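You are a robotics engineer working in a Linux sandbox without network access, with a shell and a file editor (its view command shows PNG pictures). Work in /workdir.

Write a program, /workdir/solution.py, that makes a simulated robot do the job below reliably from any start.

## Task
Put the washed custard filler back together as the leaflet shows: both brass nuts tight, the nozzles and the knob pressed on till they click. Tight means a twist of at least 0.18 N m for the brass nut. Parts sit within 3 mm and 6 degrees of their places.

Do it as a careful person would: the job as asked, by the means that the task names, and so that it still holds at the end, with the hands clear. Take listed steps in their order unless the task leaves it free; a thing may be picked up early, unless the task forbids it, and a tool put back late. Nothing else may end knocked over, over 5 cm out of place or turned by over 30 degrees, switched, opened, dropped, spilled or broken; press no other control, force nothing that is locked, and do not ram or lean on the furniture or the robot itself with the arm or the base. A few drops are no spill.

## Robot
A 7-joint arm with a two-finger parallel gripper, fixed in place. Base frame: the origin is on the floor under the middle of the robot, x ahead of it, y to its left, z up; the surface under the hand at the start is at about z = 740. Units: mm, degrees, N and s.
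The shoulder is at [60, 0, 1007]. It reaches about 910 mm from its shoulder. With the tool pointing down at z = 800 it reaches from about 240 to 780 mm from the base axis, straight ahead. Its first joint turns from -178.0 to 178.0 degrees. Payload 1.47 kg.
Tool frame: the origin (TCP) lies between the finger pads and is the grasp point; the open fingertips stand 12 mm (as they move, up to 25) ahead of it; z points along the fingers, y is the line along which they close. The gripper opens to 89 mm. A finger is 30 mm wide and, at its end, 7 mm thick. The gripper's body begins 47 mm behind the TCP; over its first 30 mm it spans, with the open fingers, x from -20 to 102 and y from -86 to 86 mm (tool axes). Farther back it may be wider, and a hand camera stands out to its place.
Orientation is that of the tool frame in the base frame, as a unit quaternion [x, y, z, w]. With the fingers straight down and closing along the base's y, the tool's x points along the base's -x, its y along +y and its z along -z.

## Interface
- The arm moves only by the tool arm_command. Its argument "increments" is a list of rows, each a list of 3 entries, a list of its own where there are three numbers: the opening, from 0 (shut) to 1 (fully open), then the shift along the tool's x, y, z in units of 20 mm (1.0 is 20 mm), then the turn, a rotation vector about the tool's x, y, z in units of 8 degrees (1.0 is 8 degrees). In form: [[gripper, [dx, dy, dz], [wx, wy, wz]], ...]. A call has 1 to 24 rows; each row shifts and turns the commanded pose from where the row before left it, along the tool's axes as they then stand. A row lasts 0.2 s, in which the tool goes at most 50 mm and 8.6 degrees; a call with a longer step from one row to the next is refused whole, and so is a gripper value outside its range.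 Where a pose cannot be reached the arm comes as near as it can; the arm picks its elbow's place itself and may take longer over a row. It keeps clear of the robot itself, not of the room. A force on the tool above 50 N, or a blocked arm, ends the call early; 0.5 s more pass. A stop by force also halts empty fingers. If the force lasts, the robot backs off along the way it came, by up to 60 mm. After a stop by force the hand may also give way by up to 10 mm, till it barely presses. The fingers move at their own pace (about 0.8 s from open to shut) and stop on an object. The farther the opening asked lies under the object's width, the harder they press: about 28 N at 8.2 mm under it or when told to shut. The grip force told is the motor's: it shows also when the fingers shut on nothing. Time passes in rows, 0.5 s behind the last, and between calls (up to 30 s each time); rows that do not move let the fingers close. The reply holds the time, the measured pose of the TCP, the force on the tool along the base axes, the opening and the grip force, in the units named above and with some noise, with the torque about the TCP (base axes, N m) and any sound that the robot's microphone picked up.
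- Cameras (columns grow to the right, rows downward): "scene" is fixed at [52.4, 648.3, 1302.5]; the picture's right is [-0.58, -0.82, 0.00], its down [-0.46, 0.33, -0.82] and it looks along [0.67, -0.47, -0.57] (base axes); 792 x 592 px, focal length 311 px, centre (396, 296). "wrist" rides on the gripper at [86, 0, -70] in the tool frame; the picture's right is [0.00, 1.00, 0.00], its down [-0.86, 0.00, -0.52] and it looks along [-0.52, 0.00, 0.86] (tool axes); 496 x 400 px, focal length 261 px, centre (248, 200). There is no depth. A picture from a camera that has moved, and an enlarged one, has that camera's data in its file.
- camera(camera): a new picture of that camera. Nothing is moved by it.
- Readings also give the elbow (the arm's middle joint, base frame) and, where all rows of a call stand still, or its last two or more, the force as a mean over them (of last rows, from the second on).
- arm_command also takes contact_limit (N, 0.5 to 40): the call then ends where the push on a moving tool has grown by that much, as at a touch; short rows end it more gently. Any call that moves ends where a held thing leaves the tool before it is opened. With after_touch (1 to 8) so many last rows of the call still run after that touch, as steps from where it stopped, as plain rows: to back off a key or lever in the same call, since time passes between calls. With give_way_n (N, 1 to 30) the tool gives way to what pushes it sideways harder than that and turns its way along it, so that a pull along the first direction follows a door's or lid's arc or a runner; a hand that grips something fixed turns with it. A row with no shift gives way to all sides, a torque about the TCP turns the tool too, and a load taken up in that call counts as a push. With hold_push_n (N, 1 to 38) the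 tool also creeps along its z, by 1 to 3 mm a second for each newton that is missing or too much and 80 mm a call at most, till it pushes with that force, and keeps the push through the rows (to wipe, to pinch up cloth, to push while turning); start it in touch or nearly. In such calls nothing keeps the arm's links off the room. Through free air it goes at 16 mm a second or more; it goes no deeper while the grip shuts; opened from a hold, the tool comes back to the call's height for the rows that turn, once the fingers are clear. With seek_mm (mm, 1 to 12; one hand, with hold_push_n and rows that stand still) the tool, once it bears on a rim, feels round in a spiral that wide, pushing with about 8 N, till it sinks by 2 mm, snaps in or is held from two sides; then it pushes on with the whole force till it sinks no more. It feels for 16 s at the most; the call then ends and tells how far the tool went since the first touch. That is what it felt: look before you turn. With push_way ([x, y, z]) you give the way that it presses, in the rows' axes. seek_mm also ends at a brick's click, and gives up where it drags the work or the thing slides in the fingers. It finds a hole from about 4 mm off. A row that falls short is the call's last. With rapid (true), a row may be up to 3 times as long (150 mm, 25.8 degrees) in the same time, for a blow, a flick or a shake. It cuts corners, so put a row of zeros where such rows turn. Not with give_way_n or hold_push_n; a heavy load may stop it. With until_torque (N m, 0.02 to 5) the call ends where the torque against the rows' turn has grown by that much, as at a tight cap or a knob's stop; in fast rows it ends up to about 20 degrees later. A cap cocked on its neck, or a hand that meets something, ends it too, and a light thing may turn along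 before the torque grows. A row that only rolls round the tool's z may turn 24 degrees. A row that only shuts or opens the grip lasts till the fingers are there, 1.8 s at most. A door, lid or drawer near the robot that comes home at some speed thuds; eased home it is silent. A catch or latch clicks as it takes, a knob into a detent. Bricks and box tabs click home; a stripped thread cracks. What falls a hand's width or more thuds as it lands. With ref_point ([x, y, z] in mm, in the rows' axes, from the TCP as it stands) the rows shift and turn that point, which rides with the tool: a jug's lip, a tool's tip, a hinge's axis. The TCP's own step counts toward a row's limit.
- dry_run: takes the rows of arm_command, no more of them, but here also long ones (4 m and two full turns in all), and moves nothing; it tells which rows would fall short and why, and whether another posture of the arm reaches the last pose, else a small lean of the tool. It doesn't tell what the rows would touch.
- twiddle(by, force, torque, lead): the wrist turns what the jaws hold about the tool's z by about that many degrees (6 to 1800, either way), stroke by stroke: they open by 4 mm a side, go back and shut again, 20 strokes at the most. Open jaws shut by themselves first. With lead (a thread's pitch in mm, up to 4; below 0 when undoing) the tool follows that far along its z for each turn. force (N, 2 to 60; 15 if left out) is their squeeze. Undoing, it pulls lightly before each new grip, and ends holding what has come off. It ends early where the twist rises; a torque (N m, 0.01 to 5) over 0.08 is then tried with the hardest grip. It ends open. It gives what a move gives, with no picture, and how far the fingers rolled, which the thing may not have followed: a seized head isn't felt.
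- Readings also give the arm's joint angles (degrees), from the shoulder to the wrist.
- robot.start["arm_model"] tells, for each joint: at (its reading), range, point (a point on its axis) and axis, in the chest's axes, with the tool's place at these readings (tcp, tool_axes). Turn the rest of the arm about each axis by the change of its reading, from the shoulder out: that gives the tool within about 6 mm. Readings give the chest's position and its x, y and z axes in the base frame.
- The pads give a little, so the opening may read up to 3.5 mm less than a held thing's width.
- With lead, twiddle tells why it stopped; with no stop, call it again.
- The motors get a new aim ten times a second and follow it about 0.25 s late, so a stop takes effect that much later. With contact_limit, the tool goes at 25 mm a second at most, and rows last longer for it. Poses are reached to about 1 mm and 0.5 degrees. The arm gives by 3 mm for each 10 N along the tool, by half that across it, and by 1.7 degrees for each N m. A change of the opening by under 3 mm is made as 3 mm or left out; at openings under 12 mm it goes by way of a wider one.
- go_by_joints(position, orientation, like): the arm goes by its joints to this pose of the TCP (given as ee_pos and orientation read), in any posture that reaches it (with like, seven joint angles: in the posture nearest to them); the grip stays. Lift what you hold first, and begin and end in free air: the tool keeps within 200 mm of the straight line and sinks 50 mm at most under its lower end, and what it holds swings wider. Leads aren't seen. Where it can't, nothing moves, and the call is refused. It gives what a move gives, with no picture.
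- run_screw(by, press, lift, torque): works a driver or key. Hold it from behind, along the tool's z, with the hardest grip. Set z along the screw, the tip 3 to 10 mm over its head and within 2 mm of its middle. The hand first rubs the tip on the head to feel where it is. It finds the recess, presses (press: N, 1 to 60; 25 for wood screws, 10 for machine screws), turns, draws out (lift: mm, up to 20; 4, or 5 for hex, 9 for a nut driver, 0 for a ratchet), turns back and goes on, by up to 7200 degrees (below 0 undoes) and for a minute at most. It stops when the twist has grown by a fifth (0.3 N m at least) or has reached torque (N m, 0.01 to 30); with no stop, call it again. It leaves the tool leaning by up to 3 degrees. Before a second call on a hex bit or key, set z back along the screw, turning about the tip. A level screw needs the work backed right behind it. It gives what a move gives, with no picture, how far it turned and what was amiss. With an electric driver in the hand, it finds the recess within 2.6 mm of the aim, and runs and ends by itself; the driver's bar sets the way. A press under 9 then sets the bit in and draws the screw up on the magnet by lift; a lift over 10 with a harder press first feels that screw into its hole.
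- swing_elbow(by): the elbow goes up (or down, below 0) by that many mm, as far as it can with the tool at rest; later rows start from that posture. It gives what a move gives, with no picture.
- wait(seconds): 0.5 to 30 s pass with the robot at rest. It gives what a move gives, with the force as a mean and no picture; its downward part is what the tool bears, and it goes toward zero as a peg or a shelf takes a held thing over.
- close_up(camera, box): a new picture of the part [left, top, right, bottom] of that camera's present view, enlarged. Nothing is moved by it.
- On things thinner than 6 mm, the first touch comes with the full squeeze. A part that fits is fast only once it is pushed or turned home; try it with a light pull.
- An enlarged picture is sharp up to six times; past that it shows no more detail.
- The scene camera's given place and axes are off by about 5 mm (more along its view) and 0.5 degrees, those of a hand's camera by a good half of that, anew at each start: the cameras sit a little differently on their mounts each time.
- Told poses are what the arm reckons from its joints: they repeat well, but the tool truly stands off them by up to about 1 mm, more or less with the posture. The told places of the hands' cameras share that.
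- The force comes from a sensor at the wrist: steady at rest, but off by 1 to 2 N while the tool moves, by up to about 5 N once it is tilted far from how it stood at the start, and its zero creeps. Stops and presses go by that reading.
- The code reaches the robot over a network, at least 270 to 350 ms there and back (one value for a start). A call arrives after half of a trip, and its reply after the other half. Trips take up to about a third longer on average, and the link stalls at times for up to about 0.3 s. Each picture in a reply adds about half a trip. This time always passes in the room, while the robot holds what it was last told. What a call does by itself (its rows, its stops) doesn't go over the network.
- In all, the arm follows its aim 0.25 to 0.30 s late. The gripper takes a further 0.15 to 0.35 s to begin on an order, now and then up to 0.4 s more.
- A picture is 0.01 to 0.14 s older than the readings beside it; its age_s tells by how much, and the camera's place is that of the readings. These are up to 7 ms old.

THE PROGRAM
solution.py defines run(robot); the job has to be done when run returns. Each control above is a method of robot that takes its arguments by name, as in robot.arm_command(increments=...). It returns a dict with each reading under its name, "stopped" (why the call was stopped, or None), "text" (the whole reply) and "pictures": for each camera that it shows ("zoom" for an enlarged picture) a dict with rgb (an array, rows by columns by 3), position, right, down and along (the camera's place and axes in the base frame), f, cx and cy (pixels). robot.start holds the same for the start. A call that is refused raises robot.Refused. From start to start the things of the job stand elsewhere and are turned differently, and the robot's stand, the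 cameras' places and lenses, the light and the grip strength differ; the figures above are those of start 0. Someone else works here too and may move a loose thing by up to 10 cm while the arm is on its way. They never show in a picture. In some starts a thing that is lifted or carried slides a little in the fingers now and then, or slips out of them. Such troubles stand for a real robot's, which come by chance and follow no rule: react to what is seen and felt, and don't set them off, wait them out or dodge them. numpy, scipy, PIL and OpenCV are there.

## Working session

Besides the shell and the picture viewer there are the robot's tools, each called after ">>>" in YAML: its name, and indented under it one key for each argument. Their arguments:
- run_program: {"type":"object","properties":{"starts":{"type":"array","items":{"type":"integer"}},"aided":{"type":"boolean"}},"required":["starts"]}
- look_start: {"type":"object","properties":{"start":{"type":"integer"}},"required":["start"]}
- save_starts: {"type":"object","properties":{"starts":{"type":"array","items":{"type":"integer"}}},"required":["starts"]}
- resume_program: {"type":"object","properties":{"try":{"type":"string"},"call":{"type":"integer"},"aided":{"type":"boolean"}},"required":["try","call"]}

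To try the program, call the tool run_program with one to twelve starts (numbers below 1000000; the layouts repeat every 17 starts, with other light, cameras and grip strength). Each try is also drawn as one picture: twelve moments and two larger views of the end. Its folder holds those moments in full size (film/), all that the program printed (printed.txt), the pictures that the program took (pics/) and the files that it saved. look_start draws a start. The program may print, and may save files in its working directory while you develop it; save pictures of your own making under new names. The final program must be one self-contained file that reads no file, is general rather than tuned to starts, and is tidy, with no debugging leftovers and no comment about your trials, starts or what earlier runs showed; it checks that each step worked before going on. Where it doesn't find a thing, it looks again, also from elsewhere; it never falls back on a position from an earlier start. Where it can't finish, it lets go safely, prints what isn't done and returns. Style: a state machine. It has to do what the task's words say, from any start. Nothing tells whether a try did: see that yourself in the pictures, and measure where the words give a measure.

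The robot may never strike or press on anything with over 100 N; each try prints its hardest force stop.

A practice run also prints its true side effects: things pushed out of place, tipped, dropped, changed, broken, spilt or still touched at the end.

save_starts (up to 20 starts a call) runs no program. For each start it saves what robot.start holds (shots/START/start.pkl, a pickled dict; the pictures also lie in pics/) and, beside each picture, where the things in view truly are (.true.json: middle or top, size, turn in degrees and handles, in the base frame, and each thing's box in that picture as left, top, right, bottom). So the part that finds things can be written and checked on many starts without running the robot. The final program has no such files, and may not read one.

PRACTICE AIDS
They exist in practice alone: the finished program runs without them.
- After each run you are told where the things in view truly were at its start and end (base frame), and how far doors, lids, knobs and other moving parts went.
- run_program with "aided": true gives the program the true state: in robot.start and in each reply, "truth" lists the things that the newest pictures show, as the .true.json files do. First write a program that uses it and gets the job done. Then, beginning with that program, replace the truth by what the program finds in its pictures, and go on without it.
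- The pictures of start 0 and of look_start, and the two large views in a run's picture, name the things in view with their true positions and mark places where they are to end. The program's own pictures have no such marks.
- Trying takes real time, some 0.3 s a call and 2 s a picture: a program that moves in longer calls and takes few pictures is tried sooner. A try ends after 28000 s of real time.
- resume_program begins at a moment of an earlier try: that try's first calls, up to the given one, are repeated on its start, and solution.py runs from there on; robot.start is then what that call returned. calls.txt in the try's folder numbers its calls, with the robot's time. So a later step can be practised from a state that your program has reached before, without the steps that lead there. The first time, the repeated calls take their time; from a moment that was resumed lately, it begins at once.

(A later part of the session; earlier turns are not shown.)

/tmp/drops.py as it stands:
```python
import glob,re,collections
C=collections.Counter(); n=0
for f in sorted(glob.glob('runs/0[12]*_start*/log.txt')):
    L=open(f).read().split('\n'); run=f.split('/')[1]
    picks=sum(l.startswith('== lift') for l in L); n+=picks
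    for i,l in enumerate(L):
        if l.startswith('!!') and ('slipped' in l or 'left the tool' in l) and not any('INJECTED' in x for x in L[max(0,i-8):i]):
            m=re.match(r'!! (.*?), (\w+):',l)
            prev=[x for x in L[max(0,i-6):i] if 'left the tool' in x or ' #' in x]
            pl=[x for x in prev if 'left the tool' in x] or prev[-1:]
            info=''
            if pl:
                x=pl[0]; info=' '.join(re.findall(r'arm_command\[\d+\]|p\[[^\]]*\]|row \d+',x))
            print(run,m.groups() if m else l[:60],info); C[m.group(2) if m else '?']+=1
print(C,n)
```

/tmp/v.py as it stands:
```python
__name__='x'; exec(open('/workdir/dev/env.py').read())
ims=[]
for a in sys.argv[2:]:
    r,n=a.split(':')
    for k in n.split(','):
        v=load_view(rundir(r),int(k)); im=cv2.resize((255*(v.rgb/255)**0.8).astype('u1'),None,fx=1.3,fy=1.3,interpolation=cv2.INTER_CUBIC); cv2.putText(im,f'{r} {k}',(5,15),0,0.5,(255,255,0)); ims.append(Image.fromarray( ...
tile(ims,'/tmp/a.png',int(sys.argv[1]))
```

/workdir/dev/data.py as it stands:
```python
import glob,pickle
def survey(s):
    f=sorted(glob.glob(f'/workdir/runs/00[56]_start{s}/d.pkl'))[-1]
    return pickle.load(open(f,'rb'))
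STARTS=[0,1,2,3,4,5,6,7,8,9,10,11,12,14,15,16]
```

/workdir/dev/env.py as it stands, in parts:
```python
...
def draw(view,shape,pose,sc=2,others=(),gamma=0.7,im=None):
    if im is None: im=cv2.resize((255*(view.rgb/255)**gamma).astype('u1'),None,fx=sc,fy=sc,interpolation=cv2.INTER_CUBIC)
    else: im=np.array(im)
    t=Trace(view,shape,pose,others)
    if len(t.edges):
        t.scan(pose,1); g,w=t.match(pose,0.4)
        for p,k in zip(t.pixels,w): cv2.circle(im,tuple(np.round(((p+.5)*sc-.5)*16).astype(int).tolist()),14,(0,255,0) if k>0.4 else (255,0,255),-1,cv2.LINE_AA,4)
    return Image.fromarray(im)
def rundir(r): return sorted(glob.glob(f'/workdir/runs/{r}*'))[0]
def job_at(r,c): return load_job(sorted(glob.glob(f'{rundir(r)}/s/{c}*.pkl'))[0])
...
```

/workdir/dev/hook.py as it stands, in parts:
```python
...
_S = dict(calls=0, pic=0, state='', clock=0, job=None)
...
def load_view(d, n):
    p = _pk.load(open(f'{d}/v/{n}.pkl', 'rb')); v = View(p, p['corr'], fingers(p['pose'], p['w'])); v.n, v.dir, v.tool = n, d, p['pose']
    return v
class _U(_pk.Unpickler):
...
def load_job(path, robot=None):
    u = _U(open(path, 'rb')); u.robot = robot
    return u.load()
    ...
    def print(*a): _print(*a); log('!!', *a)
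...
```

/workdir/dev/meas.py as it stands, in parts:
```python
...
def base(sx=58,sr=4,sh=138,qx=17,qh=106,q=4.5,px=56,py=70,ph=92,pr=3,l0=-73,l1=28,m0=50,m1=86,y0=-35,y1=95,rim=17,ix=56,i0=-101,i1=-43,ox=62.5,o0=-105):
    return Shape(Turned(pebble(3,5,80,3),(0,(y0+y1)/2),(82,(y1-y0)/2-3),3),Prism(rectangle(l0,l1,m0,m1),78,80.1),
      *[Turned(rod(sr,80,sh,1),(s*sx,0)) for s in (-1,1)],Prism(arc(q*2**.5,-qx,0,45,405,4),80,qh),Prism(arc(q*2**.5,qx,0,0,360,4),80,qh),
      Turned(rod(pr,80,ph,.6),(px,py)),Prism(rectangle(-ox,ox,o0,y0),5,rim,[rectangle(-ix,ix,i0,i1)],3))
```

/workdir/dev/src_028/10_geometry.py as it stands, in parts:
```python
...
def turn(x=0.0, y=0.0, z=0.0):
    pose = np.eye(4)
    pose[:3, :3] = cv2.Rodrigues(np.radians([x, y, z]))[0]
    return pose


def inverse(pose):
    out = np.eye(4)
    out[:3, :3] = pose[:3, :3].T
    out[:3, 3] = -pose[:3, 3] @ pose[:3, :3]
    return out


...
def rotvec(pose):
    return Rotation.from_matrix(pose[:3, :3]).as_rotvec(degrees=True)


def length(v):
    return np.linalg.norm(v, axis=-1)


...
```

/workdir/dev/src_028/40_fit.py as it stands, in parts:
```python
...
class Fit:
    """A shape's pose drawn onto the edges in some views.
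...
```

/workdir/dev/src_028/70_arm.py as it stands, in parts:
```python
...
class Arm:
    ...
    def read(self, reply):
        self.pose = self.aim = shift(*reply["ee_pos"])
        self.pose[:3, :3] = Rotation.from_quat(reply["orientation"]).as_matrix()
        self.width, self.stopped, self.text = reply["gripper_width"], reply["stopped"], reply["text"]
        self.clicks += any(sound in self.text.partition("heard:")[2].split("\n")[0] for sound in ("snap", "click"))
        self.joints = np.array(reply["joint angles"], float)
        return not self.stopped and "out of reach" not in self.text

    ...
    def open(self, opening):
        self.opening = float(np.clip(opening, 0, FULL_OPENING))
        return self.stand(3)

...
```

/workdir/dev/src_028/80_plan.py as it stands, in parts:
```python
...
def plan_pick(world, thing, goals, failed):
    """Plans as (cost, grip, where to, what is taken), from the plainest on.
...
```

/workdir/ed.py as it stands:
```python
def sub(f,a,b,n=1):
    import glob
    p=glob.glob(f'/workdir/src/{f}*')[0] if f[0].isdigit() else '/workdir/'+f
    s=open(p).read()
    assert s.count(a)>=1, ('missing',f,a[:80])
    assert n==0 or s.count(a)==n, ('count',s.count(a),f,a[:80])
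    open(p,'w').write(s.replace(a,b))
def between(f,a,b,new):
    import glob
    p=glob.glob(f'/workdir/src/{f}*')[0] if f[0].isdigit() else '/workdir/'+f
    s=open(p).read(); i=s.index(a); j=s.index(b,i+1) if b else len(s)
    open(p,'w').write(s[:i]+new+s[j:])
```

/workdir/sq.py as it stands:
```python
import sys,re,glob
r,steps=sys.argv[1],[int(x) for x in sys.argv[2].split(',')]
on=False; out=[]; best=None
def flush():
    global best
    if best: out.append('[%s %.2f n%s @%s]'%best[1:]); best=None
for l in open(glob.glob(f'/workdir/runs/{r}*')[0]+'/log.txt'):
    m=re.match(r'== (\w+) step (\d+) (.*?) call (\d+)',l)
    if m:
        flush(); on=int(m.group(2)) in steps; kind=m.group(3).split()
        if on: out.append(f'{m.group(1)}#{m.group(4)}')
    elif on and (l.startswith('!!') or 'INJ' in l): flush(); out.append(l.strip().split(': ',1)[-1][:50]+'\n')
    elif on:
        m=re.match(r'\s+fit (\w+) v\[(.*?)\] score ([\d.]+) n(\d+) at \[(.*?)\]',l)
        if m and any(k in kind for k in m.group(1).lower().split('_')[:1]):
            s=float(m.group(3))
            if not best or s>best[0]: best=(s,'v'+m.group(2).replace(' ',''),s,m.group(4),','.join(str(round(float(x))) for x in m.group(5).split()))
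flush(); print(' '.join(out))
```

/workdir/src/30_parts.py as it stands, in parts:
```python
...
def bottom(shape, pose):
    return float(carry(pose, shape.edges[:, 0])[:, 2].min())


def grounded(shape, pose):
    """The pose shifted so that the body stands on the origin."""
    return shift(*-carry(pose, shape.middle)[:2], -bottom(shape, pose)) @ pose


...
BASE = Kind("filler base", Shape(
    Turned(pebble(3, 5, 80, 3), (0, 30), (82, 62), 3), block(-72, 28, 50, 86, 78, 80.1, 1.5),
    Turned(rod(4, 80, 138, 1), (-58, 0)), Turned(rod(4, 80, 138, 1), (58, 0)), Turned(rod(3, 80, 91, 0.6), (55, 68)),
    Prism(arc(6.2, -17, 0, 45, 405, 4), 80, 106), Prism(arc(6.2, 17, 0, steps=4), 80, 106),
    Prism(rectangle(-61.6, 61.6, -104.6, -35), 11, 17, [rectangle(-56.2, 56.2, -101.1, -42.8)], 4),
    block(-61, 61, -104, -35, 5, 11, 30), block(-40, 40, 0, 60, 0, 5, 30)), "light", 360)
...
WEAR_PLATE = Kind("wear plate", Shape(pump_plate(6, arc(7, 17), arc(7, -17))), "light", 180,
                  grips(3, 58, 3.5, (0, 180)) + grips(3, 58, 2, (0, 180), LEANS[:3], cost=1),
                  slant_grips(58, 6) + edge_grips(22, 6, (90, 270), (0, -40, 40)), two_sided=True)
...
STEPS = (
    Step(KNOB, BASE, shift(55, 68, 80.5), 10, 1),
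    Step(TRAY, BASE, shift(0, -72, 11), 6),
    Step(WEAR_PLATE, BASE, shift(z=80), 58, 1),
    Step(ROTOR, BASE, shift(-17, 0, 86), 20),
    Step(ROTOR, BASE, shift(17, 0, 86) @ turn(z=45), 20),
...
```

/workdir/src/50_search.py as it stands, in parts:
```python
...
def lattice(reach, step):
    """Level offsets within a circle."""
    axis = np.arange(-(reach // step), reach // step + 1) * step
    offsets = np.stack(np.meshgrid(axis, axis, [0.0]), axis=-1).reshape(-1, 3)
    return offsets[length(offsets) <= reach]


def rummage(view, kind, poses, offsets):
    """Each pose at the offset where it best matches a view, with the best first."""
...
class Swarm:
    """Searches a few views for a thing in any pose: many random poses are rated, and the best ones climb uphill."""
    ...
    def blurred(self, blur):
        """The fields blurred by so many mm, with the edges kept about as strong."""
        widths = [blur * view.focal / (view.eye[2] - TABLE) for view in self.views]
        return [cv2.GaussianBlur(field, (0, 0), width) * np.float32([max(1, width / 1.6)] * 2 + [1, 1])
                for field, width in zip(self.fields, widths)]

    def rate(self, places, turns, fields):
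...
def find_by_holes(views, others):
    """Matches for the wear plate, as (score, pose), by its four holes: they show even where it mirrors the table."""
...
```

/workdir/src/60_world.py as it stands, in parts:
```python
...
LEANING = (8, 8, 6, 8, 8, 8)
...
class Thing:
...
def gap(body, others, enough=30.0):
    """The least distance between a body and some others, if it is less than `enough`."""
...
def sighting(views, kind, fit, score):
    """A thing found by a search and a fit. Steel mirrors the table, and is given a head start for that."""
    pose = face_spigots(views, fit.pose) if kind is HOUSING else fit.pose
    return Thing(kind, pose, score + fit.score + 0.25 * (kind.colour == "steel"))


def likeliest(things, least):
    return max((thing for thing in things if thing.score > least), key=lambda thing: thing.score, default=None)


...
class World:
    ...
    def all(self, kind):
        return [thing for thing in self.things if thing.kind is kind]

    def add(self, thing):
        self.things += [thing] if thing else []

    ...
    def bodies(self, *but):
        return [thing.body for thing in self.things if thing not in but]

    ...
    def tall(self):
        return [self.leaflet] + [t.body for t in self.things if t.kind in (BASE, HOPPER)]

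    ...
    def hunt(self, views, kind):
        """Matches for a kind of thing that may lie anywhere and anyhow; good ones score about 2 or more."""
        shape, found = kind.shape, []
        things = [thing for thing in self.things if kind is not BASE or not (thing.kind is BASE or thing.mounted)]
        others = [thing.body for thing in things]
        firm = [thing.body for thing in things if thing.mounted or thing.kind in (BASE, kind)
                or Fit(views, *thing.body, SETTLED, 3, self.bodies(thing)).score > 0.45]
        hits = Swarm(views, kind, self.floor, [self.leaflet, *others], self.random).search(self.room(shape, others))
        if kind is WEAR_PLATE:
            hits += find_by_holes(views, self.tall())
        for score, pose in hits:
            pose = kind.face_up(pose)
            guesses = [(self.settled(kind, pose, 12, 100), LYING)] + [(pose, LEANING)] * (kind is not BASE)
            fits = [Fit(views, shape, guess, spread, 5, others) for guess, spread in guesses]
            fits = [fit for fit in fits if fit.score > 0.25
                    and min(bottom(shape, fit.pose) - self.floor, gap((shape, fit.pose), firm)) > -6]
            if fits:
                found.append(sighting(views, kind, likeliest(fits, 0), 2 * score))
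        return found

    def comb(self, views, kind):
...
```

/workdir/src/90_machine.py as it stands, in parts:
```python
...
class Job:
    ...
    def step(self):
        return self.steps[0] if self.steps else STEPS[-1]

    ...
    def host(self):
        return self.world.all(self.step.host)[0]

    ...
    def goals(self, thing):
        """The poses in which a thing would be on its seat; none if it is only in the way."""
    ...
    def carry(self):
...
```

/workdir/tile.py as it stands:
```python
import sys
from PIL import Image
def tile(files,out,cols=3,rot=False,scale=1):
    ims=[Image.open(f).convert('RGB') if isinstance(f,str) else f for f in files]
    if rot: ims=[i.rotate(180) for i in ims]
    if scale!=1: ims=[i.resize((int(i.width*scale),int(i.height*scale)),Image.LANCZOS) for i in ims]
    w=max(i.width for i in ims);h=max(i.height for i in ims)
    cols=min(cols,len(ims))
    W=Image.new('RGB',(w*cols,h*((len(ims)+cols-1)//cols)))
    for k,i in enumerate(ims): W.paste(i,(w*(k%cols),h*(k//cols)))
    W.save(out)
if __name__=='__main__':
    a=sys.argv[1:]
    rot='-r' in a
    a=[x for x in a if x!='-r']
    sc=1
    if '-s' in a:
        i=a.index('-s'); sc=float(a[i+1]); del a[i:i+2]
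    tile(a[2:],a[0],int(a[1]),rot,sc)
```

```bash
cd /workdir && cat src/40_fit.py; cat dev/t_hunt2.py; cat dev/inject3.py
```

```text
# ---------------------------------------------------------------- pictures and model fitting

class View:
    """One picture with its camera pose and the things that block it, as (shape, pose) pairs."""

    def __init__(self, picture, correction=np.eye(4), screens=()):
        self.told = shift(*picture["position"])
        axes = np.column_stack([picture["right"], picture["down"], picture["along"]])
        self.told[:3, :3] = Rotation.from_matrix(axes).as_matrix()
        self.pose = self.told @ correction
        self.focal = float(picture["f"])
        self.centre = np.array([picture["cx"], picture["cy"]], float) - 0.5
        self.rgb = np.asarray(picture["rgb"], np.float32)
        self.size = np.array(self.rgb.shape[1::-1])
        self.tone = 16 * np.sqrt(cv2.GaussianBlur(self.rgb, (0, 0), 0.8) + 12)
        self.screens = list(screens)
        self.colours = {}

    @property
    def eye(self):
        return self.pose[:3, 3]

    def depth(self, points):
        return (points - self.eye) @ self.pose[:3, 2]

    def project(self, points):
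        local = carry(inverse(self.pose), points)
        return self.centre + self.focal * local[..., :2] / np.maximum(local[..., 2:], 1.0)

    def project_shifted(self, points, offsets):
        """The pixels of the points, one row for each offset."""
        local = np.float32(carry(inverse(self.pose), points)) + np.float32(offsets @ self.pose[:3, :3])[:, None]
        return np.float32(self.centre) + local[..., :2] * (self.focal / np.maximum(local[..., 2:], 1))

    def contains(self, pixels, border=3):
        return np.all((pixels > border) & (pixels < self.size - 1 - border), axis=-1)

    def sees(self, points, others=()):
        free = self.contains(self.project(points)) & (self.depth(points) > 20)
        for blockers, margin in ((self.screens, 2.0), (others, 0.6)):
            for shape, pose in blockers:
                back = inverse(pose)
                free[free] = ~shape.hides(carry(back, points[free]), carry(back, self.eye), margin)
        return free

    def open_area(self, others=()):
        """1 where the picture is not blocked by the hand or by one of the other things, else 0."""
        area = np.ones(self.rgb.shape[:2], np.float32)
        area[int(max(0, self.centre[1] + 0.68 * self.focal)):] = 0
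        for shape, pose in [*self.screens, *others]:
            for solid in shape.solids:
                points = carry(pose, solid.edges[::3, 0])
                pixels = self.project(points[self.depth(points) > 20])
                if len(pixels):
                    cv2.fillConvexPoly(area, cv2.convexHull(pixels.astype(np.int32)), 0)
        return cv2.erode(area, np.ones((5, 5)), borderValue=0)

    def colour(self, name):
        """How well each pixel shows a colour (0 to 1), judged against the wood of the table."""
        if name not in self.colours:
            red, green, blue = np.moveaxis(np.log(cv2.GaussianBlur(self.rgb, (0, 0), 0.7) + 8), 2, 0)
            tint = np.stack([green, red - green, blue - green], axis=-1)
            woody = (red - blue > 0.5) & (np.abs(red - green - 0.33) < 0.13) & (red > 4.25)
            wood = np.median(tint[woody], axis=0) if woody.mean() > 0.03 else (4.9, 0.27, -0.47)
            light, warm, cool = np.moveaxis(tint - np.float32(wood), 2, 0)
            grey = ramp(cool - warm, 0.25, 0.45) * ramp(cool - warm, 1.2, 1.0)
            steel = np.maximum(ramp(warm, -0.04, -0.14), ramp(light, -0.5, -0.9))
            pale_brass = ramp(light, 0.1, 0.3) * ramp(warm, -0.08, -0.16) * ramp(cool, 0.35, 0.2)
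            bare = np.minimum(ramp(np.hypot(1.5 * warm, cool), 0.3, 0.12), ramp(light, -0.9, -0.5))
            colours = {"wood": bare, "steel": steel, "grey": grey,
                       "light": grey * ramp(light, -0.25, 0.1), "dark": grey * ramp(light, -0.1, -0.35),
                       "red": ramp(warm, 0.35, 0.55) * ramp(cool, -0.25, -0.05), "blue": ramp(cool - warm, 0.95, 1.2),
                       "brass": np.maximum(ramp(cool, -0.12, -0.3), pale_brass)}
            self.colours = {name: colours[name]}
        return self.colours[name]


def ramp(values, zero, one):
    return np.clip((values - zero) / (one - zero), 0, 1)


def sample(image, pixels):
    return cv2.remap(image, pixels.astype(np.float32), None, cv2.INTER_LINEAR, borderMode=cv2.BORDER_REPLICATE)


class Trace:
    """The contours of a shape in one view, and the picture's edges that lie across them."""

    def __init__(self, view, shape, pose, others=(), whole=False):
        edges, _ = shape.contours(carry(inverse(pose), view.eye))
        seen = np.ones(len(edges), bool) if whole else view.sees(carry(pose, edges[:, 0]), others)
        self.view, self.edges = view, edges[seen]

    def place(self, pose):
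        self.points = carry(pose, self.edges[:, 0])
        self.pixels = self.view.project(self.points)
        self.along = unit(self.view.project(carry(pose, self.edges[:, 0] + 0.1 * self.edges[:, 1])) - self.pixels)
        self.across = self.along[:, ::-1] * (1, -1)
        self.scale = self.view.focal / self.view.depth(self.points)

    def scan(self, pose, reach):
        """Find the edges within `reach` mm on either side of each contour point."""
        self.place(pose)
        half = int(np.clip(reach * np.median(self.scale), 3, 45)) + 2
        steps = np.arange(-half, half + 1.0)
        line = self.pixels[:, None] + steps[:, None] * self.across[:, None]
        left, middle, right = (sample(self.view.tone, line + k * self.along[:, None]) for k in (-1.5, 0, 1.5))
        mean = (left + middle + right) / 3
        slope = length(mean[:, 2:] - mean[:, :-2]) / 2
        slant = length(right - left)[:, 2:-2] / 3
        a, b, c = slope[:, :-2], slope[:, 1:-1], slope[:, 2:]
        peak = (b >= a) & (b > c)
        self.offsets = steps[2:-2] + np.where(peak, (a - c) / np.minimum(2 * (a - 2 * b + c), -1e-6), 0)
        self.strength = peak * b ** 2 / (b ** 2 + 4.0 ** 2 + 4 * slant ** 2)
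        self.merit = self.strength * (b / (b + 20))

    def match(self, pose, tolerance):
        """The offset (pixels) from each contour point to its best edge, and the weight of that match."""
        moved = np.sum((self.view.project(carry(pose, self.edges[:, 0])) - self.pixels) * self.across, axis=1)
        gaps = self.offsets - moved[:, None]
        closeness = np.exp(-0.5 * (gaps / np.maximum(tolerance * self.scale, 0.8)[:, None]) ** 2)
        best = np.arange(len(gaps)), np.argmax(self.merit * closeness, axis=1)
        return gaps[best], self.strength[best] * closeness[best]

    def jacobian(self, pivot):
        """Pixels across the contour for each mm of shift and each degree of turn about the pivot."""
        slope = np.sum(self.across * (self.pixels - self.view.centre), axis=1) / self.view.focal
        push = with_z(self.across, -slope) @ self.view.pose[:3, :3].T * self.scale[:, None]
        return np.hstack([push, np.radians(np.cross(self.points - pivot, push))])


class Fit:
    """A shape's pose drawn onto the edges in some views.

    `spread` is how far the guess may be off: three shifts and three turns along the axes of `frame`.
    `score` is the share of the `count` visible contour points that found an edge."""

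    def __init__(self, views, shape, guess, spread, reach=5.0, others=(), frame=np.eye(4)):
        self.pose, self.score, self.count, self.traces = guess, 0.0, 0, []
        axes = np.kron(np.eye(2), frame[:3, :3])
        prior = axes @ np.diag(np.asarray(spread, float) ** -2) @ axes.T
        for tolerance in [t for t in (8, 5, 3, 2, 1.2, 0.7, 0.4, 0.25) if t <= 0.6 * reach]:
            if not self.traces or tolerance in (3, 0.7):
                traces = [Trace(view, shape, self.pose, others) for view in views]
                self.traces = [t for t in traces if len(t.edges) >= 12]
                if not self.traces:
                    return
            for trace in self.traces:
                trace.scan(self.pose, 2.5 * tolerance)
            for _ in range(5):
                self.improve(shape, guess, prior, tolerance)
        weights = np.concatenate([trace.match(self.pose, 0.4)[1] for trace in self.traces])
        self.score, self.count = float(weights.mean()), len(weights)

    def improve(self, shape, guess, prior, tolerance):
        pivot = carry(self.pose, shape.middle)
        strayed = np.append(pivot - carry(guess, shape.middle), rotvec(self.pose @ inverse(guess)))
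        matrix, vector = prior.copy(), -prior @ strayed
        for trace in self.traces:
            gaps, weights = trace.match(self.pose, tolerance)
            rows = trace.jacobian(pivot)
            weights = weights / (2 * np.maximum(tolerance * trace.scale, 0.8)) ** 2
            matrix += rows.T @ (rows * weights[:, None])
            vector += rows.T @ (gaps * weights)
        step = np.linalg.solve(matrix, vector)
        self.pose = shift(*step[:3]) @ about(pivot, turn(*step[3:])) @ self.pose


def calibrate(views, shape, pose):
    """The hand camera's true place on its mount, from views of one upright thing at several rolls."""
    correction = np.eye(4)
    prior = np.diag(np.array([50, 50, 0.01, 0.01, 0.01, 20, 4, 4, 4, 0.4, 0.4, 0.4]) ** -2.0)
    matches = []
    for view in views:
        fit = Fit([view], shape, pose, (5, 5, 5, 0.5, 0.5, 3), reach=9)
        for trace in fit.traces:
            trace.scan(fit.pose, 1.0)
            gaps, weights = trace.match(fit.pose, 0.3)
            matches.append((trace, trace.pixels + gaps[:, None] * trace.across, weights))
    for _ in range(4):
        matrix = prior.copy()
        vector = -prior @ np.concatenate([np.zeros(6), correction[:3, 3], rotvec(correction)])
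        for trace, found, weights in matches:
            trace.place(pose)
            camera = -trace.jacobian(trace.view.eye) @ np.kron(np.eye(2), trace.view.pose[:3, :3])
            rows = np.hstack([trace.jacobian(pose[:3, 3]), camera])
            matrix += rows.T @ (rows * weights[:, None]) / 25
            vector += rows.T @ (np.sum((found - trace.pixels) * trace.across, axis=1) * weights) / 25
        step = np.linalg.solve(matrix, vector)
        pose = shift(*step[:3]) @ about(pose[:3, 3], turn(*step[3:6])) @ pose
        correction = correction @ shift(*step[6:9]) @ turn(*step[9:])
        for view in views:
            view.pose = view.told @ correction
    return correction, pose

__name__='x'
exec(open('/workdir/dev/drops.py').read())
import os
PAR={}
for a in sys.argv[1:]:
    if '=' in a: PAR[a.split('=')[0]]=eval(a.split('=')[1])
E=drops()
def one(i):
    e=E[i]; job=e['job']; W=job.world; kind=job.thing.kind; W.random=np.random.default_rng(PAR.get('seed',0))
    W.things=[t for t in W.things if not t.mounted and t is not job.thing]
    views=[load_view(e['dir'],n) for n in e['views']]
    t0=time.time(); t=likeliest(W.hunt(views,kind),0); dt=time.time()-t0
    err=min(length(t.middle-c['centre']) for c in e['c']) if t else -1
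    s=W.spot(W.mosaic(views),kind)
    vis=[int(sum(v.sees(np.array([c['centre']]),W.bodies())[0] for v in views)) for c in e['c']]
    return i,kind.name[-7:],err,(round(float(t.score),2),round(angle_between(t.pose[:3,2],UP))) if t else None,[c['tilt'] for c in e['c']],vis,round(dt,1),'spot %.2f %.0f'%(s.score,min(length(s.middle-c['centre']) for c in e['c'])) if s else '',t.pose if t else None
ids=PAR.get('ids',range(len(E)))
pid=os.fork()
res=[one(i) for i in list(ids)[(pid==0)::2]]
if pid==0: pickle.dump(res,open('/tmp/half.pkl','wb')); os._exit(0)
os.wait(); res=sorted(res+pickle.load(open('/tmp/half.pkl','rb')),key=lambda r:r[0])
for r in res:
    if PAR.get('all') or not 0<=r[2]<6: print(r[0],r[1],round(r[2],1),*r[3:8])
print('good',sum(0<=r[2]<6 for r in res),len(res),'time',np.mean([r[6] for r in res]))
if 'ids' not in PAR: pickle.dump(res,open('/tmp/hunt_res.pkl','wb'))
import os,re
N=int(re.findall(r'\d+',os.getcwd())[-1]); rng=np.random.default_rng(N+7); mode={}; _follow,_rows,_insert=Arm.follow,Arm.rows,Job.insert; K=[None]
def how():
    n=len(job.steps)
    if n not in mode: mode[n]=rng.choice(['none','route','seat'],p=[0.45,0.3,0.25])
    return mode[n]
def rows(self,poses):
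    r=_rows(self,poses)
    if K[0] is not None:
        for x in r[K[0]:]: x[0]=min(1,(job.grip.opening+4)/FULL_OPENING)
    return r
def follow(self,poses,**o):
    if _S['state']=='carry' and how()=='route' and rows_needed(poses[-1],job.tool_for(job.step.lead_in+18))<0.1:
        mode[len(job.steps)]='done'
        near=[i for i,p in enumerate(poses) if length((p-poses[-1])[:2,3])<170]; k=max(0,int(rng.choice(near))-1); a=max(0,k-6)
        if not _follow(self,poses[:a],**o): return False
        K[0]=k-a; _follow(self,poses[a:k+4],**o); K[0]=None
        log('INJECTED route drop',job.thing.kind.name,k,len(poses),'from seat',round(length((poses[k]-poses[-1])[:2,3])))
        self.open(job.grip.opening+4); self.open(0); self.stopped='injected route drop'
        return False
    return _follow(self,poses,**o)
def insert(self):
    if how()=='seat':
        mode[len(job.steps)]='done'; arm=self.arm
        arm.line(shift(*rng.normal(0,1.2,2),0)@self.tool_for(self.step.lead_in+rng.uniform(4,18)),5)
        log('INJECTED seat drop',job.thing.kind.name)
        arm.open(self.grip.opening+4); arm.open(0); raise Setback('injected seat drop')
    return _insert(self)
Arm.follow,Arm.rows,Job.insert=follow,rows,insert
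_give=Job.give_up
def give_up(self):
    _give(self)
    if self.step.kind in (KNOB,TRAY,ROTOR,NUT,NOZZLE,FOLLOWER):
        self.steps.pop(0); self.begin_step(); return self.choose
Job.give_up=give_up
_adv=Job.advance; T0=_time.time()
def advance(self,state):
    return None if _time.time()-T0>3900 else _adv(self,state)
Job.advance=advance
```

```bash
cd /workdir && python3 sq.py 029_start92 2 | cut -c1-1500; python3 sq.py 029_start95 6 | cut -c1-1500; ls runs/029_start92/s | grep search | head -5; ls runs/029_start95/s | grep search
```

```text
choose#214 approach#214 [v218 0.86 n350 @188,503,757] pick#219 [v220 0.81 n342 @187,503,757] lift#222 [v224 0.84 n299 @187,503,796] carry#224 align#227 [v228 0.79 n299 @501,325,899] insert#230 INJECTED seat drop wear plate
 injected seat drop
 recover#233 search#236 [v239,242 0.52 n516 @502,555,813] try_seat#242 choose#242 approach#242 [v245 0.54 n286 @511,319,840] pick#246 [v247 0.56 n322 @511,318,836] the fingers missed it
 recover#249 search#252 [v255,258 0.63 n661 @535,518,760] try_seat#258 choose#258 approach#258 [v261 0.36 n286 @503,324,825] it is not where it was
 recover#261 search#264 [v267,270 0.69 n606 @527,517,776] try_seat#270 choose#270 approach#270 [v273 0.40 n258 @504,324,825] pick#274 [v275 0.67 n52 @503,324,825] the fingers missed it
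 recover#277 search#280 [v283,286 0.68 n372 @470,556,808] it is not to be seen
 recover#286 sweep#287 take_stock#323 scour#323 [v308,311 0.81 n371 @730,-158,821] search#323 [v326,329 0.51 n621 @147,530,828] choose#329 approach#329 [v332 0.17 n293 @158,520,817] it is not where it was
 recover#332 search#335 [v338,341 0.38 n707 @141,531,812] choose#341 approach#341 [v344 0.19 n320 @146,529,817] it is not where it was
 recover#344 search#347 [v350,353 0.44 n705 @109,591,811] it is not to be seen
 recover#353 sweep#354 take_stock#390 scour#390 [v375,378 0.90 n373 @743,-141,842] search#390 [v393,396 0.48 n580 @563,-16,765] it is not to be seen
 recover#396 sweep#397 take_stock#433 choose#433 approach#433 [v436 0.14 n331 @195,487,802] it is not where it was
 recover#436 search#439 [v442,445 0.40 n596 @243,471,811] choose#445 approach#445 [v448 0.17 n339 @177,497,822] it is not where it was
 give_up#448 wear plate, lobe rotor, lobe rotor, pump housing, 
 !! left 13 t 861.3 real 1552 cpu 411

choose#418 approach#418 [v421 0.73 n458 @56,621,755] pick#422 [v423 0.74 n455 @56,620,754] lift#425 [v427 0.67 n411 @55,619,794] carry#427 align#429 [v430 0.66 n413 @329,372,897] insert#432 INJECTED seat drop pump gasket
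 injected seat drop
 recover#435 search#438 [v444,441 0.37 n344 @28,579,756] it is not to be seen
 recover#444 sweep#445 take_stock#481 scour#481 [v472,475 0.69 n514 @383,490,814] search#481 [v484,487 0.43 n753 @553,-110,813] it is not to be seen
 recover#487 sweep#488 take_stock#525 scour#525 [v501,504 0.65 n822 @353,547,801] search#525 [v531,528 0.62 n227 @0,656,756] it is not to be seen
 recover#531 sweep#532 take_stock#568 scour#568 [v544,547 0.68 n720 @333,571,787] search#568 [v571,574 0.45 n548 @63,736,750] it is not to be seen
 recover#574 sweep#575 take_stock#611 scour#611 [v605,608 0.66 n676 @340,543,783] search#611 [v615,618 0.45 n709 @550,-109,804] it is not to be seen
 recover#618 sweep#619 take_stock#656 scour#656 [v632,635 0.66 n851 @354,545,804] search#656 [v659,662 0.42 n658 @21,555,811] it is not to be seen
 recover#662 sweep#663 take_stock#699 scour#699 [v675,678 0.77 n869 @334,557,830] search#699 [v702,705 0.57 n874 @334,549,799] it is not to be seen
 recover#705 sweep#706 take_stock#742 scour#742 [v739,742 0.87 n369 @327,496,870] search#742 [v745,748 0.86 n16 @383,424,811] choose#748 approach#748 [v751 0.39 n90 @379,425,807] choose#751 approach#751 [v754 0.24 n207 @385,429,807] it is not where it was
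 recover#754 search#757 [v760,763 0.60 n150 @378,418,811] it is not to be seen
 recover#763 sweep#764 take_stock#800 scour#800 [v773,776 0.75 n872 @303,591,793] search#800 [v803,806 0.64 n434 @134,735,844] it is not to be seen
 give_up#806 pump gasket, pump cover, brass nut, brass nut, fil
 !! left 9 t 1527.7 real 3524 cpu 1502

115_search.pkl
170_search.pkl
184_search.pkl
236_search.pkl
252_search.pkl
167_search.pkl
254_search.pkl
278_search.pkl
328_search.pkl
371_search.pkl
391_search.pkl
438_search.pkl
481_search.pkl
525_search.pkl
568_search.pkl
611_search.pkl
656_search.pkl
699_search.pkl
742_search.pkl
757_search.pkl
800_search.pkl
94_search.pkl
```

```bash
cd /workdir && python3 /tmp/v.py 2 029_start92:239,242 029_start95:441,444
```

```text
(no output)
```

View /tmp/a.png

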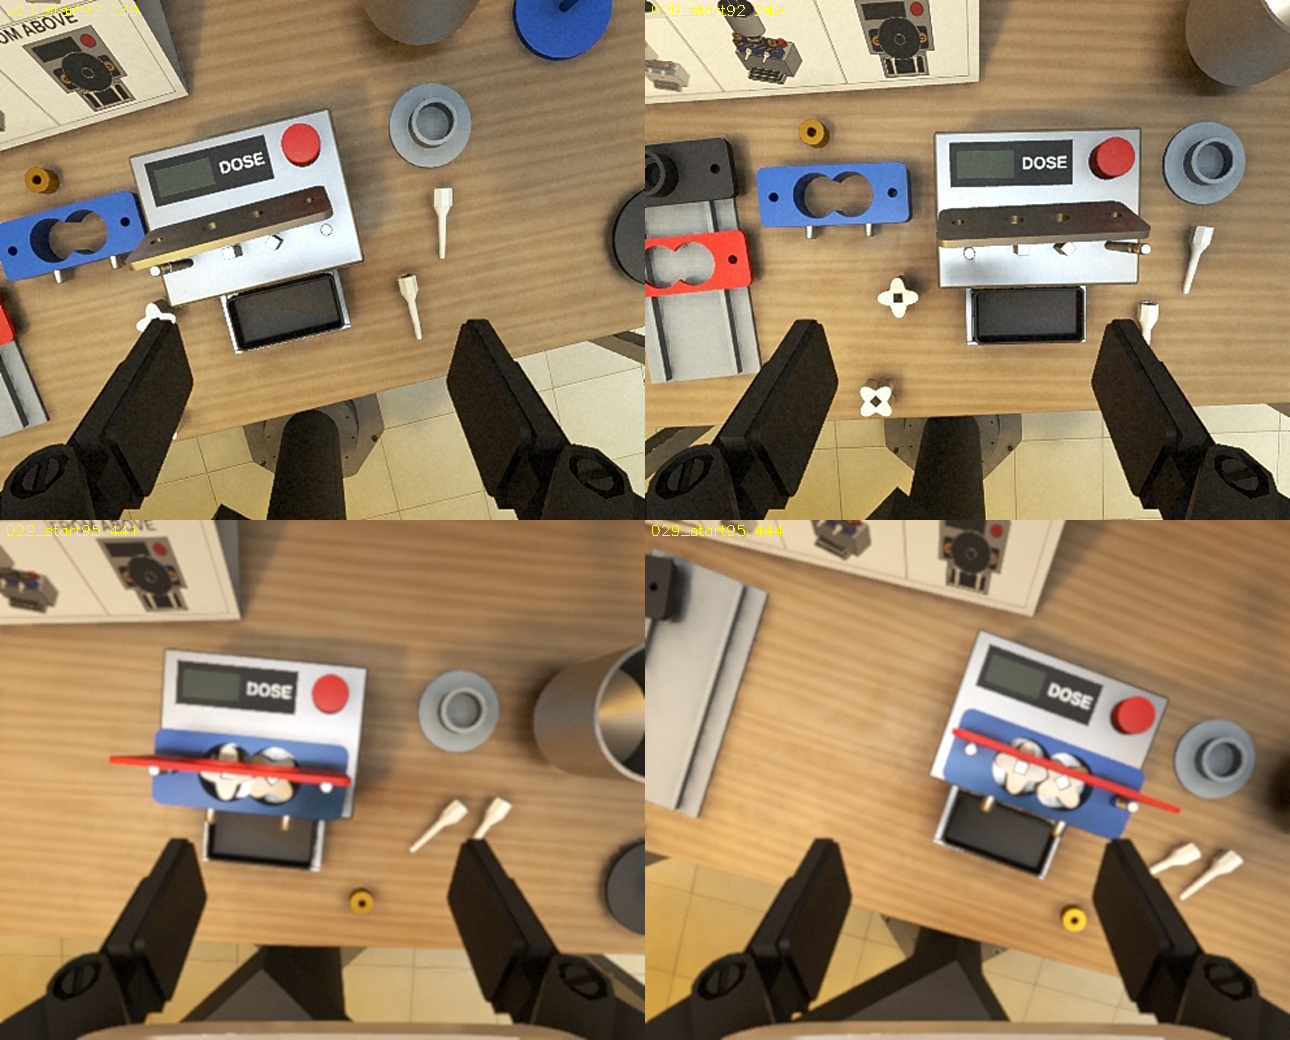

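```bash
cd /workdir && export OMP_NUM_THREADS=1 && cp -r src dev/src_029 && cat > /tmp/e.py <<'EOF'
from ed import *
sub('60','''            fits = [fit for fit in fits if fit.score > 0.25
                    and min(bottom(shape, fit.pose) - self.floor, gap((shape, fit.pose), firm)) > -6]
            if fits:
                found.append(sighting(views, kind, likeliest(fits, 0), 2 * score))
        return found
''','''            fits = [fit for fit in fits if fit.score > 0.25 and fit.count > 1.5 * shape.radius
                    and min(bottom(shape, fit.pose) - self.floor, gap((shape, fit.pose), firm)) > -6]
            if fits:
                found.append(sighting(views, kind, likeliest(fits, 0), 2 * score))
        twins = [thing for thing in things if thing.kind is kind]
        return [thing for thing in found if all(length(thing.middle - twin.middle) > 10 for twin in twins)]
''')
EOF
PYTHONPATH=. python3 /tmp/e.py
cat > /tmp/t.py <<'EOF'
__name__='x'; exec(open('/workdir/dev/env.py').read()); _S['state']='sweep'
ims=[]
for r,c,vs in (('029_start92','236_search',(239,242)),('029_start95','438_search',(441,444))):
    job=job_at(r,c); W=job.world; lost=job.thing; W.things.remove(lost); kind=lost.kind
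    views=[load_view(rundir(r),n) for n in vs]
    seat=job.host.pose@job.step.seat
    poses=[seat@grounded(kind.shape,turn(x=roll)) for roll in range(0,180,10)]
    t0=time.time()
    hits=[h for v in views for h in rummage(v,kind,poses,lattice(36,1.5))[:3]]
    print(time.time()-t0)
    sw=Swarm(views,kind,W.floor,[W.leaflet,*W.bodies()],W.random)
    best=None
    for h in hits:
        f=Fit(views,kind.shape,h,LEANING,5,W.bodies())
        m=carry(f.pose,kind.shape.middle)
        rel=inverse(seat)@f.pose
        print(round(f.score,2),f.count,m,carry(inverse(seat),m),rotvec(rel),sw.rate(m[None],f.pose[None,:3,:3],sw.blurred(1.0)),round(gap((kind.shape,f.pose),W.bodies()),1))
        if best is None or f.score>best.score: best=f
    ims+=[draw(v,kind.shape,best.pose,1.3) for v in views]
    if kind is WEAR_PLATE: print(find_by_holes(views,W.tall()))
    t=Thing(kind,best.pose); W.add(t)
    for p in plan_pick(W,t,job.goals(t),[]): print(p[0], p[1] and (p[1].width,p[1].cost), p[2] is not None and (p[2][:3,3], p[2][2,:3]))
tile(ims,2).save('/tmp/a.png')
EOF
python3 /tmp/t.py
```

```text
0.42077207565307617
0.56 480 [506.28 332.36 846.04] [-3.12  7.24 26.15] [87.64  1.37  0.74] [0.25] -3.0
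0.4 557 [489.66 302.28 842.68] [  6.9  -25.67  23.05] [82.58 -3.64  4.48] [0.18] -3.0
0.46 735 [500.75 314.57 854.76] [ 5.79 -9.05 35.  ] [52.14 -4.05  3.26] [0.14] -3.0
0.45 753 [490.83 324.44 853.58] [-8.2  -9.31 33.82] [52.27 -5.13  3.88] [0.18] -2.9
0.26 533 [474.37 318.18 842.16] [-15.17 -25.57  22.52] [77.97  4.22 -4.64] [0.16] -3.0
0.27 606 [490.61 323.48 842.22] [ -7.65 -10.22  22.46] [121.58   1.96  -5.14] [0.14] -3.0
[]
inf None False
inf None False
6.691426256897566 (6, 4.0) (array([636.13,  87.16, 754.66]), array([0.  , 0.5 , 0.87]))
2.916574530753851 (0, np.float64(2.9159161594216156)) (array([444.74, 270.86, 845.94]), array([-0.01,  1.  ,  0.03]))
0.45476865768432617
0.51 797 [334.34 378.65 876.57] [-1.8   7.48 28.01] [89.89 -2.12  2.17] [0.3] -3.9
0.54 827 [337.58 375.07 877.43] [ 3.03  7.55 28.87] [89.9  -3.81  3.81] [0.3] -5.3
0.36 939 [340.62 386.4  876.05] [-3.45 17.31 27.39] [109.71  -1.02   1.03] [0.18] -1.9
0.51 798 [334.38 378.61 876.71] [-1.74  7.48 28.15] [89.89 -2.16  2.21] [0.3] -3.8
0.36 940 [344.14 382.4  876.08] [ 1.88 17.3  27.42] [109.65  -0.15  -0.19] [0.17] -0.6
0.65 612 [330.09 372.73 846.31] [-0.17  0.06 -2.17] [-0.43  0.01 -0.26] [0.12] -0.3
1.060953823631798 (58, 0.0) (array([330.14, 372.55, 848.48]), array([-0.  ,  0.01,  1.  ]))
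1.2453245252493044 (58, 0.0) (array([192. , 475.2, 739.2]), array([ 0., -0.,  1.]))
0.8906579301465121 (58, 0.0) (array([192.18, 475.5 , 751.88]), array([-0.17,  0.  ,  0.98]))
inf None FalseTraceback (most recent call last):
    format = EXTENSION[ext]
             ~~~~~~~~~^^^^^
KeyError: ''

The above exception was the direct cause of the following exception:

Traceback (most recent call last):
  File "/tmp/t.py", line 23, in <module>
    tile(ims,2).save('/tmp/a.png')
    ~~~~^^^^^^^
  File "/workdir/tile.py", line 11, in tile
    W.save(out)
    ~~~~~~^^^^^
ValueError: unknown file extension: 
```

```bash
cd /workdir && export OMP_NUM_THREADS=1 && cat tile.py dev/drops.py && cat > /tmp/t.py <<'EOF'
__name__='x'; exec(open('/workdir/dev/env.py').read()); _S['state']='sweep'
import os,re
for d in sorted(glob.glob('runs/02[789]_*')):
    for f in sorted(glob.glob(d+'/s/*_search.pkl')):
        c=int(os.path.basename(f).split('_')[0])
        try: job=load_job(f)
        except Exception as e: print('x',e); continue
        n=15-len(job.steps)
        if n not in (0,1,2,6): continue
        W=job.world; lost=job.thing; base=W.all(BASE)[0]
        if length((lost.middle-base.middle)[:2])>110: continue
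        W.things.remove(lost)
        step=STEPS[6 if n==6 else 2]; kind=step.kind; seat=base.pose@step.seat
        ns=sorted(int(os.path.basename(v)[:-4]) for v in glob.glob(d+'/v/*.pkl')); ns=[k for k in ns if k>c][:4]
        views=[load_view(d,k) for k in ns]; views=[v for v in views if v.focal<330][:2]
        if len(views)<2: continue
        poses=[seat@grounded(kind.shape,turn(x=roll)) for roll in range(70,111,5)]
        fits=[Fit(views,kind.shape,h,LEANING,5,W.bodies()) for v in views for h in rummage(v,kind,poses,lattice(16,1))[:3]]
        b=likeliest(fits,-1); rel=inverse(seat)@b.pose
        print(d[5:],c,n,round(b.score,2),b.count,carry(rel,kind.shape.middle),rotvec(rel))
EOF
python3 /tmp/t.py
```

```text
import sys
from PIL import Image
def tile(files,out,cols=3,rot=False,scale=1):
    ims=[Image.open(f).convert('RGB') if isinstance(f,str) else f for f in files]
    if rot: ims=[i.rotate(180) for i in ims]
    if scale!=1: ims=[i.resize((int(i.width*scale),int(i.height*scale)),Image.LANCZOS) for i in ims]
    w=max(i.width for i in ims);h=max(i.height for i in ims)
    cols=min(cols,len(ims))
    W=Image.new('RGB',(w*cols,h*((len(ims)+cols-1)//cols)))
    for k,i in enumerate(ims): W.paste(i,(w*(k%cols),h*(k//cols)))
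    W.save(out)
if __name__=='__main__':
    a=sys.argv[1:]
    rot='-r' in a
    a=[x for x in a if x!='-r']
    sc=1
    if '-s' in a:
        i=a.index('-s'); sc=float(a[i+1]); del a[i:i+2]
    tile(a[2:],a[0],int(a[1]),rot,sc)
exec(open('/workdir/dev/env.py').read())
import re
def drops():
    out=[]
    for d in sorted(glob.glob('/workdir/runs/016*')):
        for f in sorted(glob.glob(d+'/d/*.pkl'),key=lambda f:int(f.split('/')[-1][:-4])):
            e=pickle.load(open(f,'rb')); e['dir']=d
            job=load_job(sorted(glob.glob(f"{d}/s/{e['views'][1]}_next_step.pkl"))[0]); e['job']=job
            others=[t for t in job.world.all(job.thing.kind) if t is not job.thing]
            c=[t for t in e['truth'] if t['name']==e['kind']]
            e['c']=c
            out.append(e)
    return out
if __name__=='__main__':
    for e in drops():
        print(e['dir'][-2:],e['views'][0],e['kind'][-7:],e['at'].round(),[(np.round(np.array(t['centre'])-e['at']*(1,1,0)-(0,0,740)).astype(int).tolist(),t['tilt']) for t in e['c']])
027_start64 231 6 0.21 950 [  0.27 -17.26  24.91] [68.07 -0.05  0.25]
027_start73 64 0 0.39 451 [10.67  7.17 16.25] [132.5    0.49  -7.1 ]
027_start75 248 2 0.27 684 [ -6.24 -14.92  28.57] [ 60.59 -13.08  10.78]
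027_start75 64 0 0.48 440 [  3.64 -18.21  30.43] [63.35  4.46 -6.83]
027_start76 109 0 0.29 429 [ 11.79 -10.27  19.01] [97.46  2.16 -5.74]
027_start76 120 0 0.48 710 [ -5.8  -25.14  13.42] [66.26  1.02 -1.78]
027_start76 276 0 0.6 425 [ -5.13 -17.77  29.84] [68.59 -0.39  1.16]
027_start76 480 6 0.5 509 [ 9.89 18.13 26.9 ] [104.94   0.58  -0.14]
027_start76 64 0 0.3 580 [12.91 -7.82 28.75] [102.95   2.77  -8.01]
028_start87 280 6 0.25 816 [  1.08 -20.05  23.58] [86.87  0.46 -0.8 ]
028_start90 208 2 0.25 626 [ -6.58 -11.88  25.13] [113.13   3.5   -5.82]
028_start90 308 2 0.18 637 [ 8.03 -5.94 31.62] [112.25  -1.44   2.97]
029_start86 117 1 0.17 652 [-5.02 10.95 34.87] [76.38  8.09 -1.47]
029_start86 184 2 0.31 693 [ 8.67 -5.91 20.8 ] [137.    -1.     3.84]
029_start86 303 6 0.22 907 [  2.54 -15.19  31.23] [104.94   2.65  -5.09]
029_start86 72 0 0.36 408 [ 5.94  5.99 16.57] [133.26   0.19  -3.37]
029_start89 136 1 0.19 663 [ 5.65 13.14 24.81] [61.47 -7.5   1.67]
029_start89 184 2 0.25 654 [  8.2  -10.67  20.48] [120.66  -1.32   9.57]
029_start89 84 0 0.45 327 [  2.58 -16.09  37.03] [64.61 -3.32  5.69]
029_start92 170 1 0.25 618 [-6.49 10.64 33.63] [82.29  6.96 -0.76]
029_start92 236 2 0.63 454 [ 4.81  9.34 26.49] [91.46  1.14  1.14]
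029_start92 252 2 0.63 690 [-7.29  9.38 29.58] [88.19  0.3   0.43]
029_start92 264 2 0.66 568 [-7.42  9.38 25.93] [88.4   0.45  0.08]
029_start92 280 2 0.63 547 [-7.31  8.03 28.19] [87.64  0.67  1.85]
029_start92 65 0 0.44 354 [  1.65 -15.51  37.51] [64.98 -2.52  4.22]
029_start94 171 2 0.28 706 [ -7.5  -11.37  25.59] [120.97   1.5   -6.16]
029_start94 342 6 0.21 928 [ -4.41 -18.59  32.18] [72.43  3.14 -3.14]
029_start94 68 0 0.37 362 [  0.85 -15.54  38.46] [65.93 -3.53  6.98]
029_start95 438 6 0.54 836 [ 3.03  7.54 28.7 ] [89.9  -3.81  3.81]
029_start95 699 6 0.46 917 [ 4.79 11.01 30.32] [96.16  0.55 -0.72]
029_start95 757 6 0.53 353 [-1.17  7.81 29.93] [89.15  0.18 -0.67]
029_start95 94 1 0.19 629 [ -3.9  -16.34  22.56] [64.9  10.46 -5.83]
029_start96 269 6 0.2 924 [  9.95 -12.19  39.34] [99.19  0.59 -1.04]
029_start96 312 6 0.22 761 [ 5.67 16.3  26.31] [111.39   0.58  -1.07]
029_start97 138 2 0.24 732 [  5.95 -11.36  32.29] [122.43  -2.08   5.73]
029_start97 68 0 0.52 468 [  0.7  -23.64  22.5 ] [64.97  1.87 -3.01]
029_start99 259 6 0.24 938 [-3.13 16.87 29.77] [111.65   3.35  -3.69]
029_start99 70 0 0.34 419 [12.06 -3.13 23.56] [90.51  3.61 -7.93]
```

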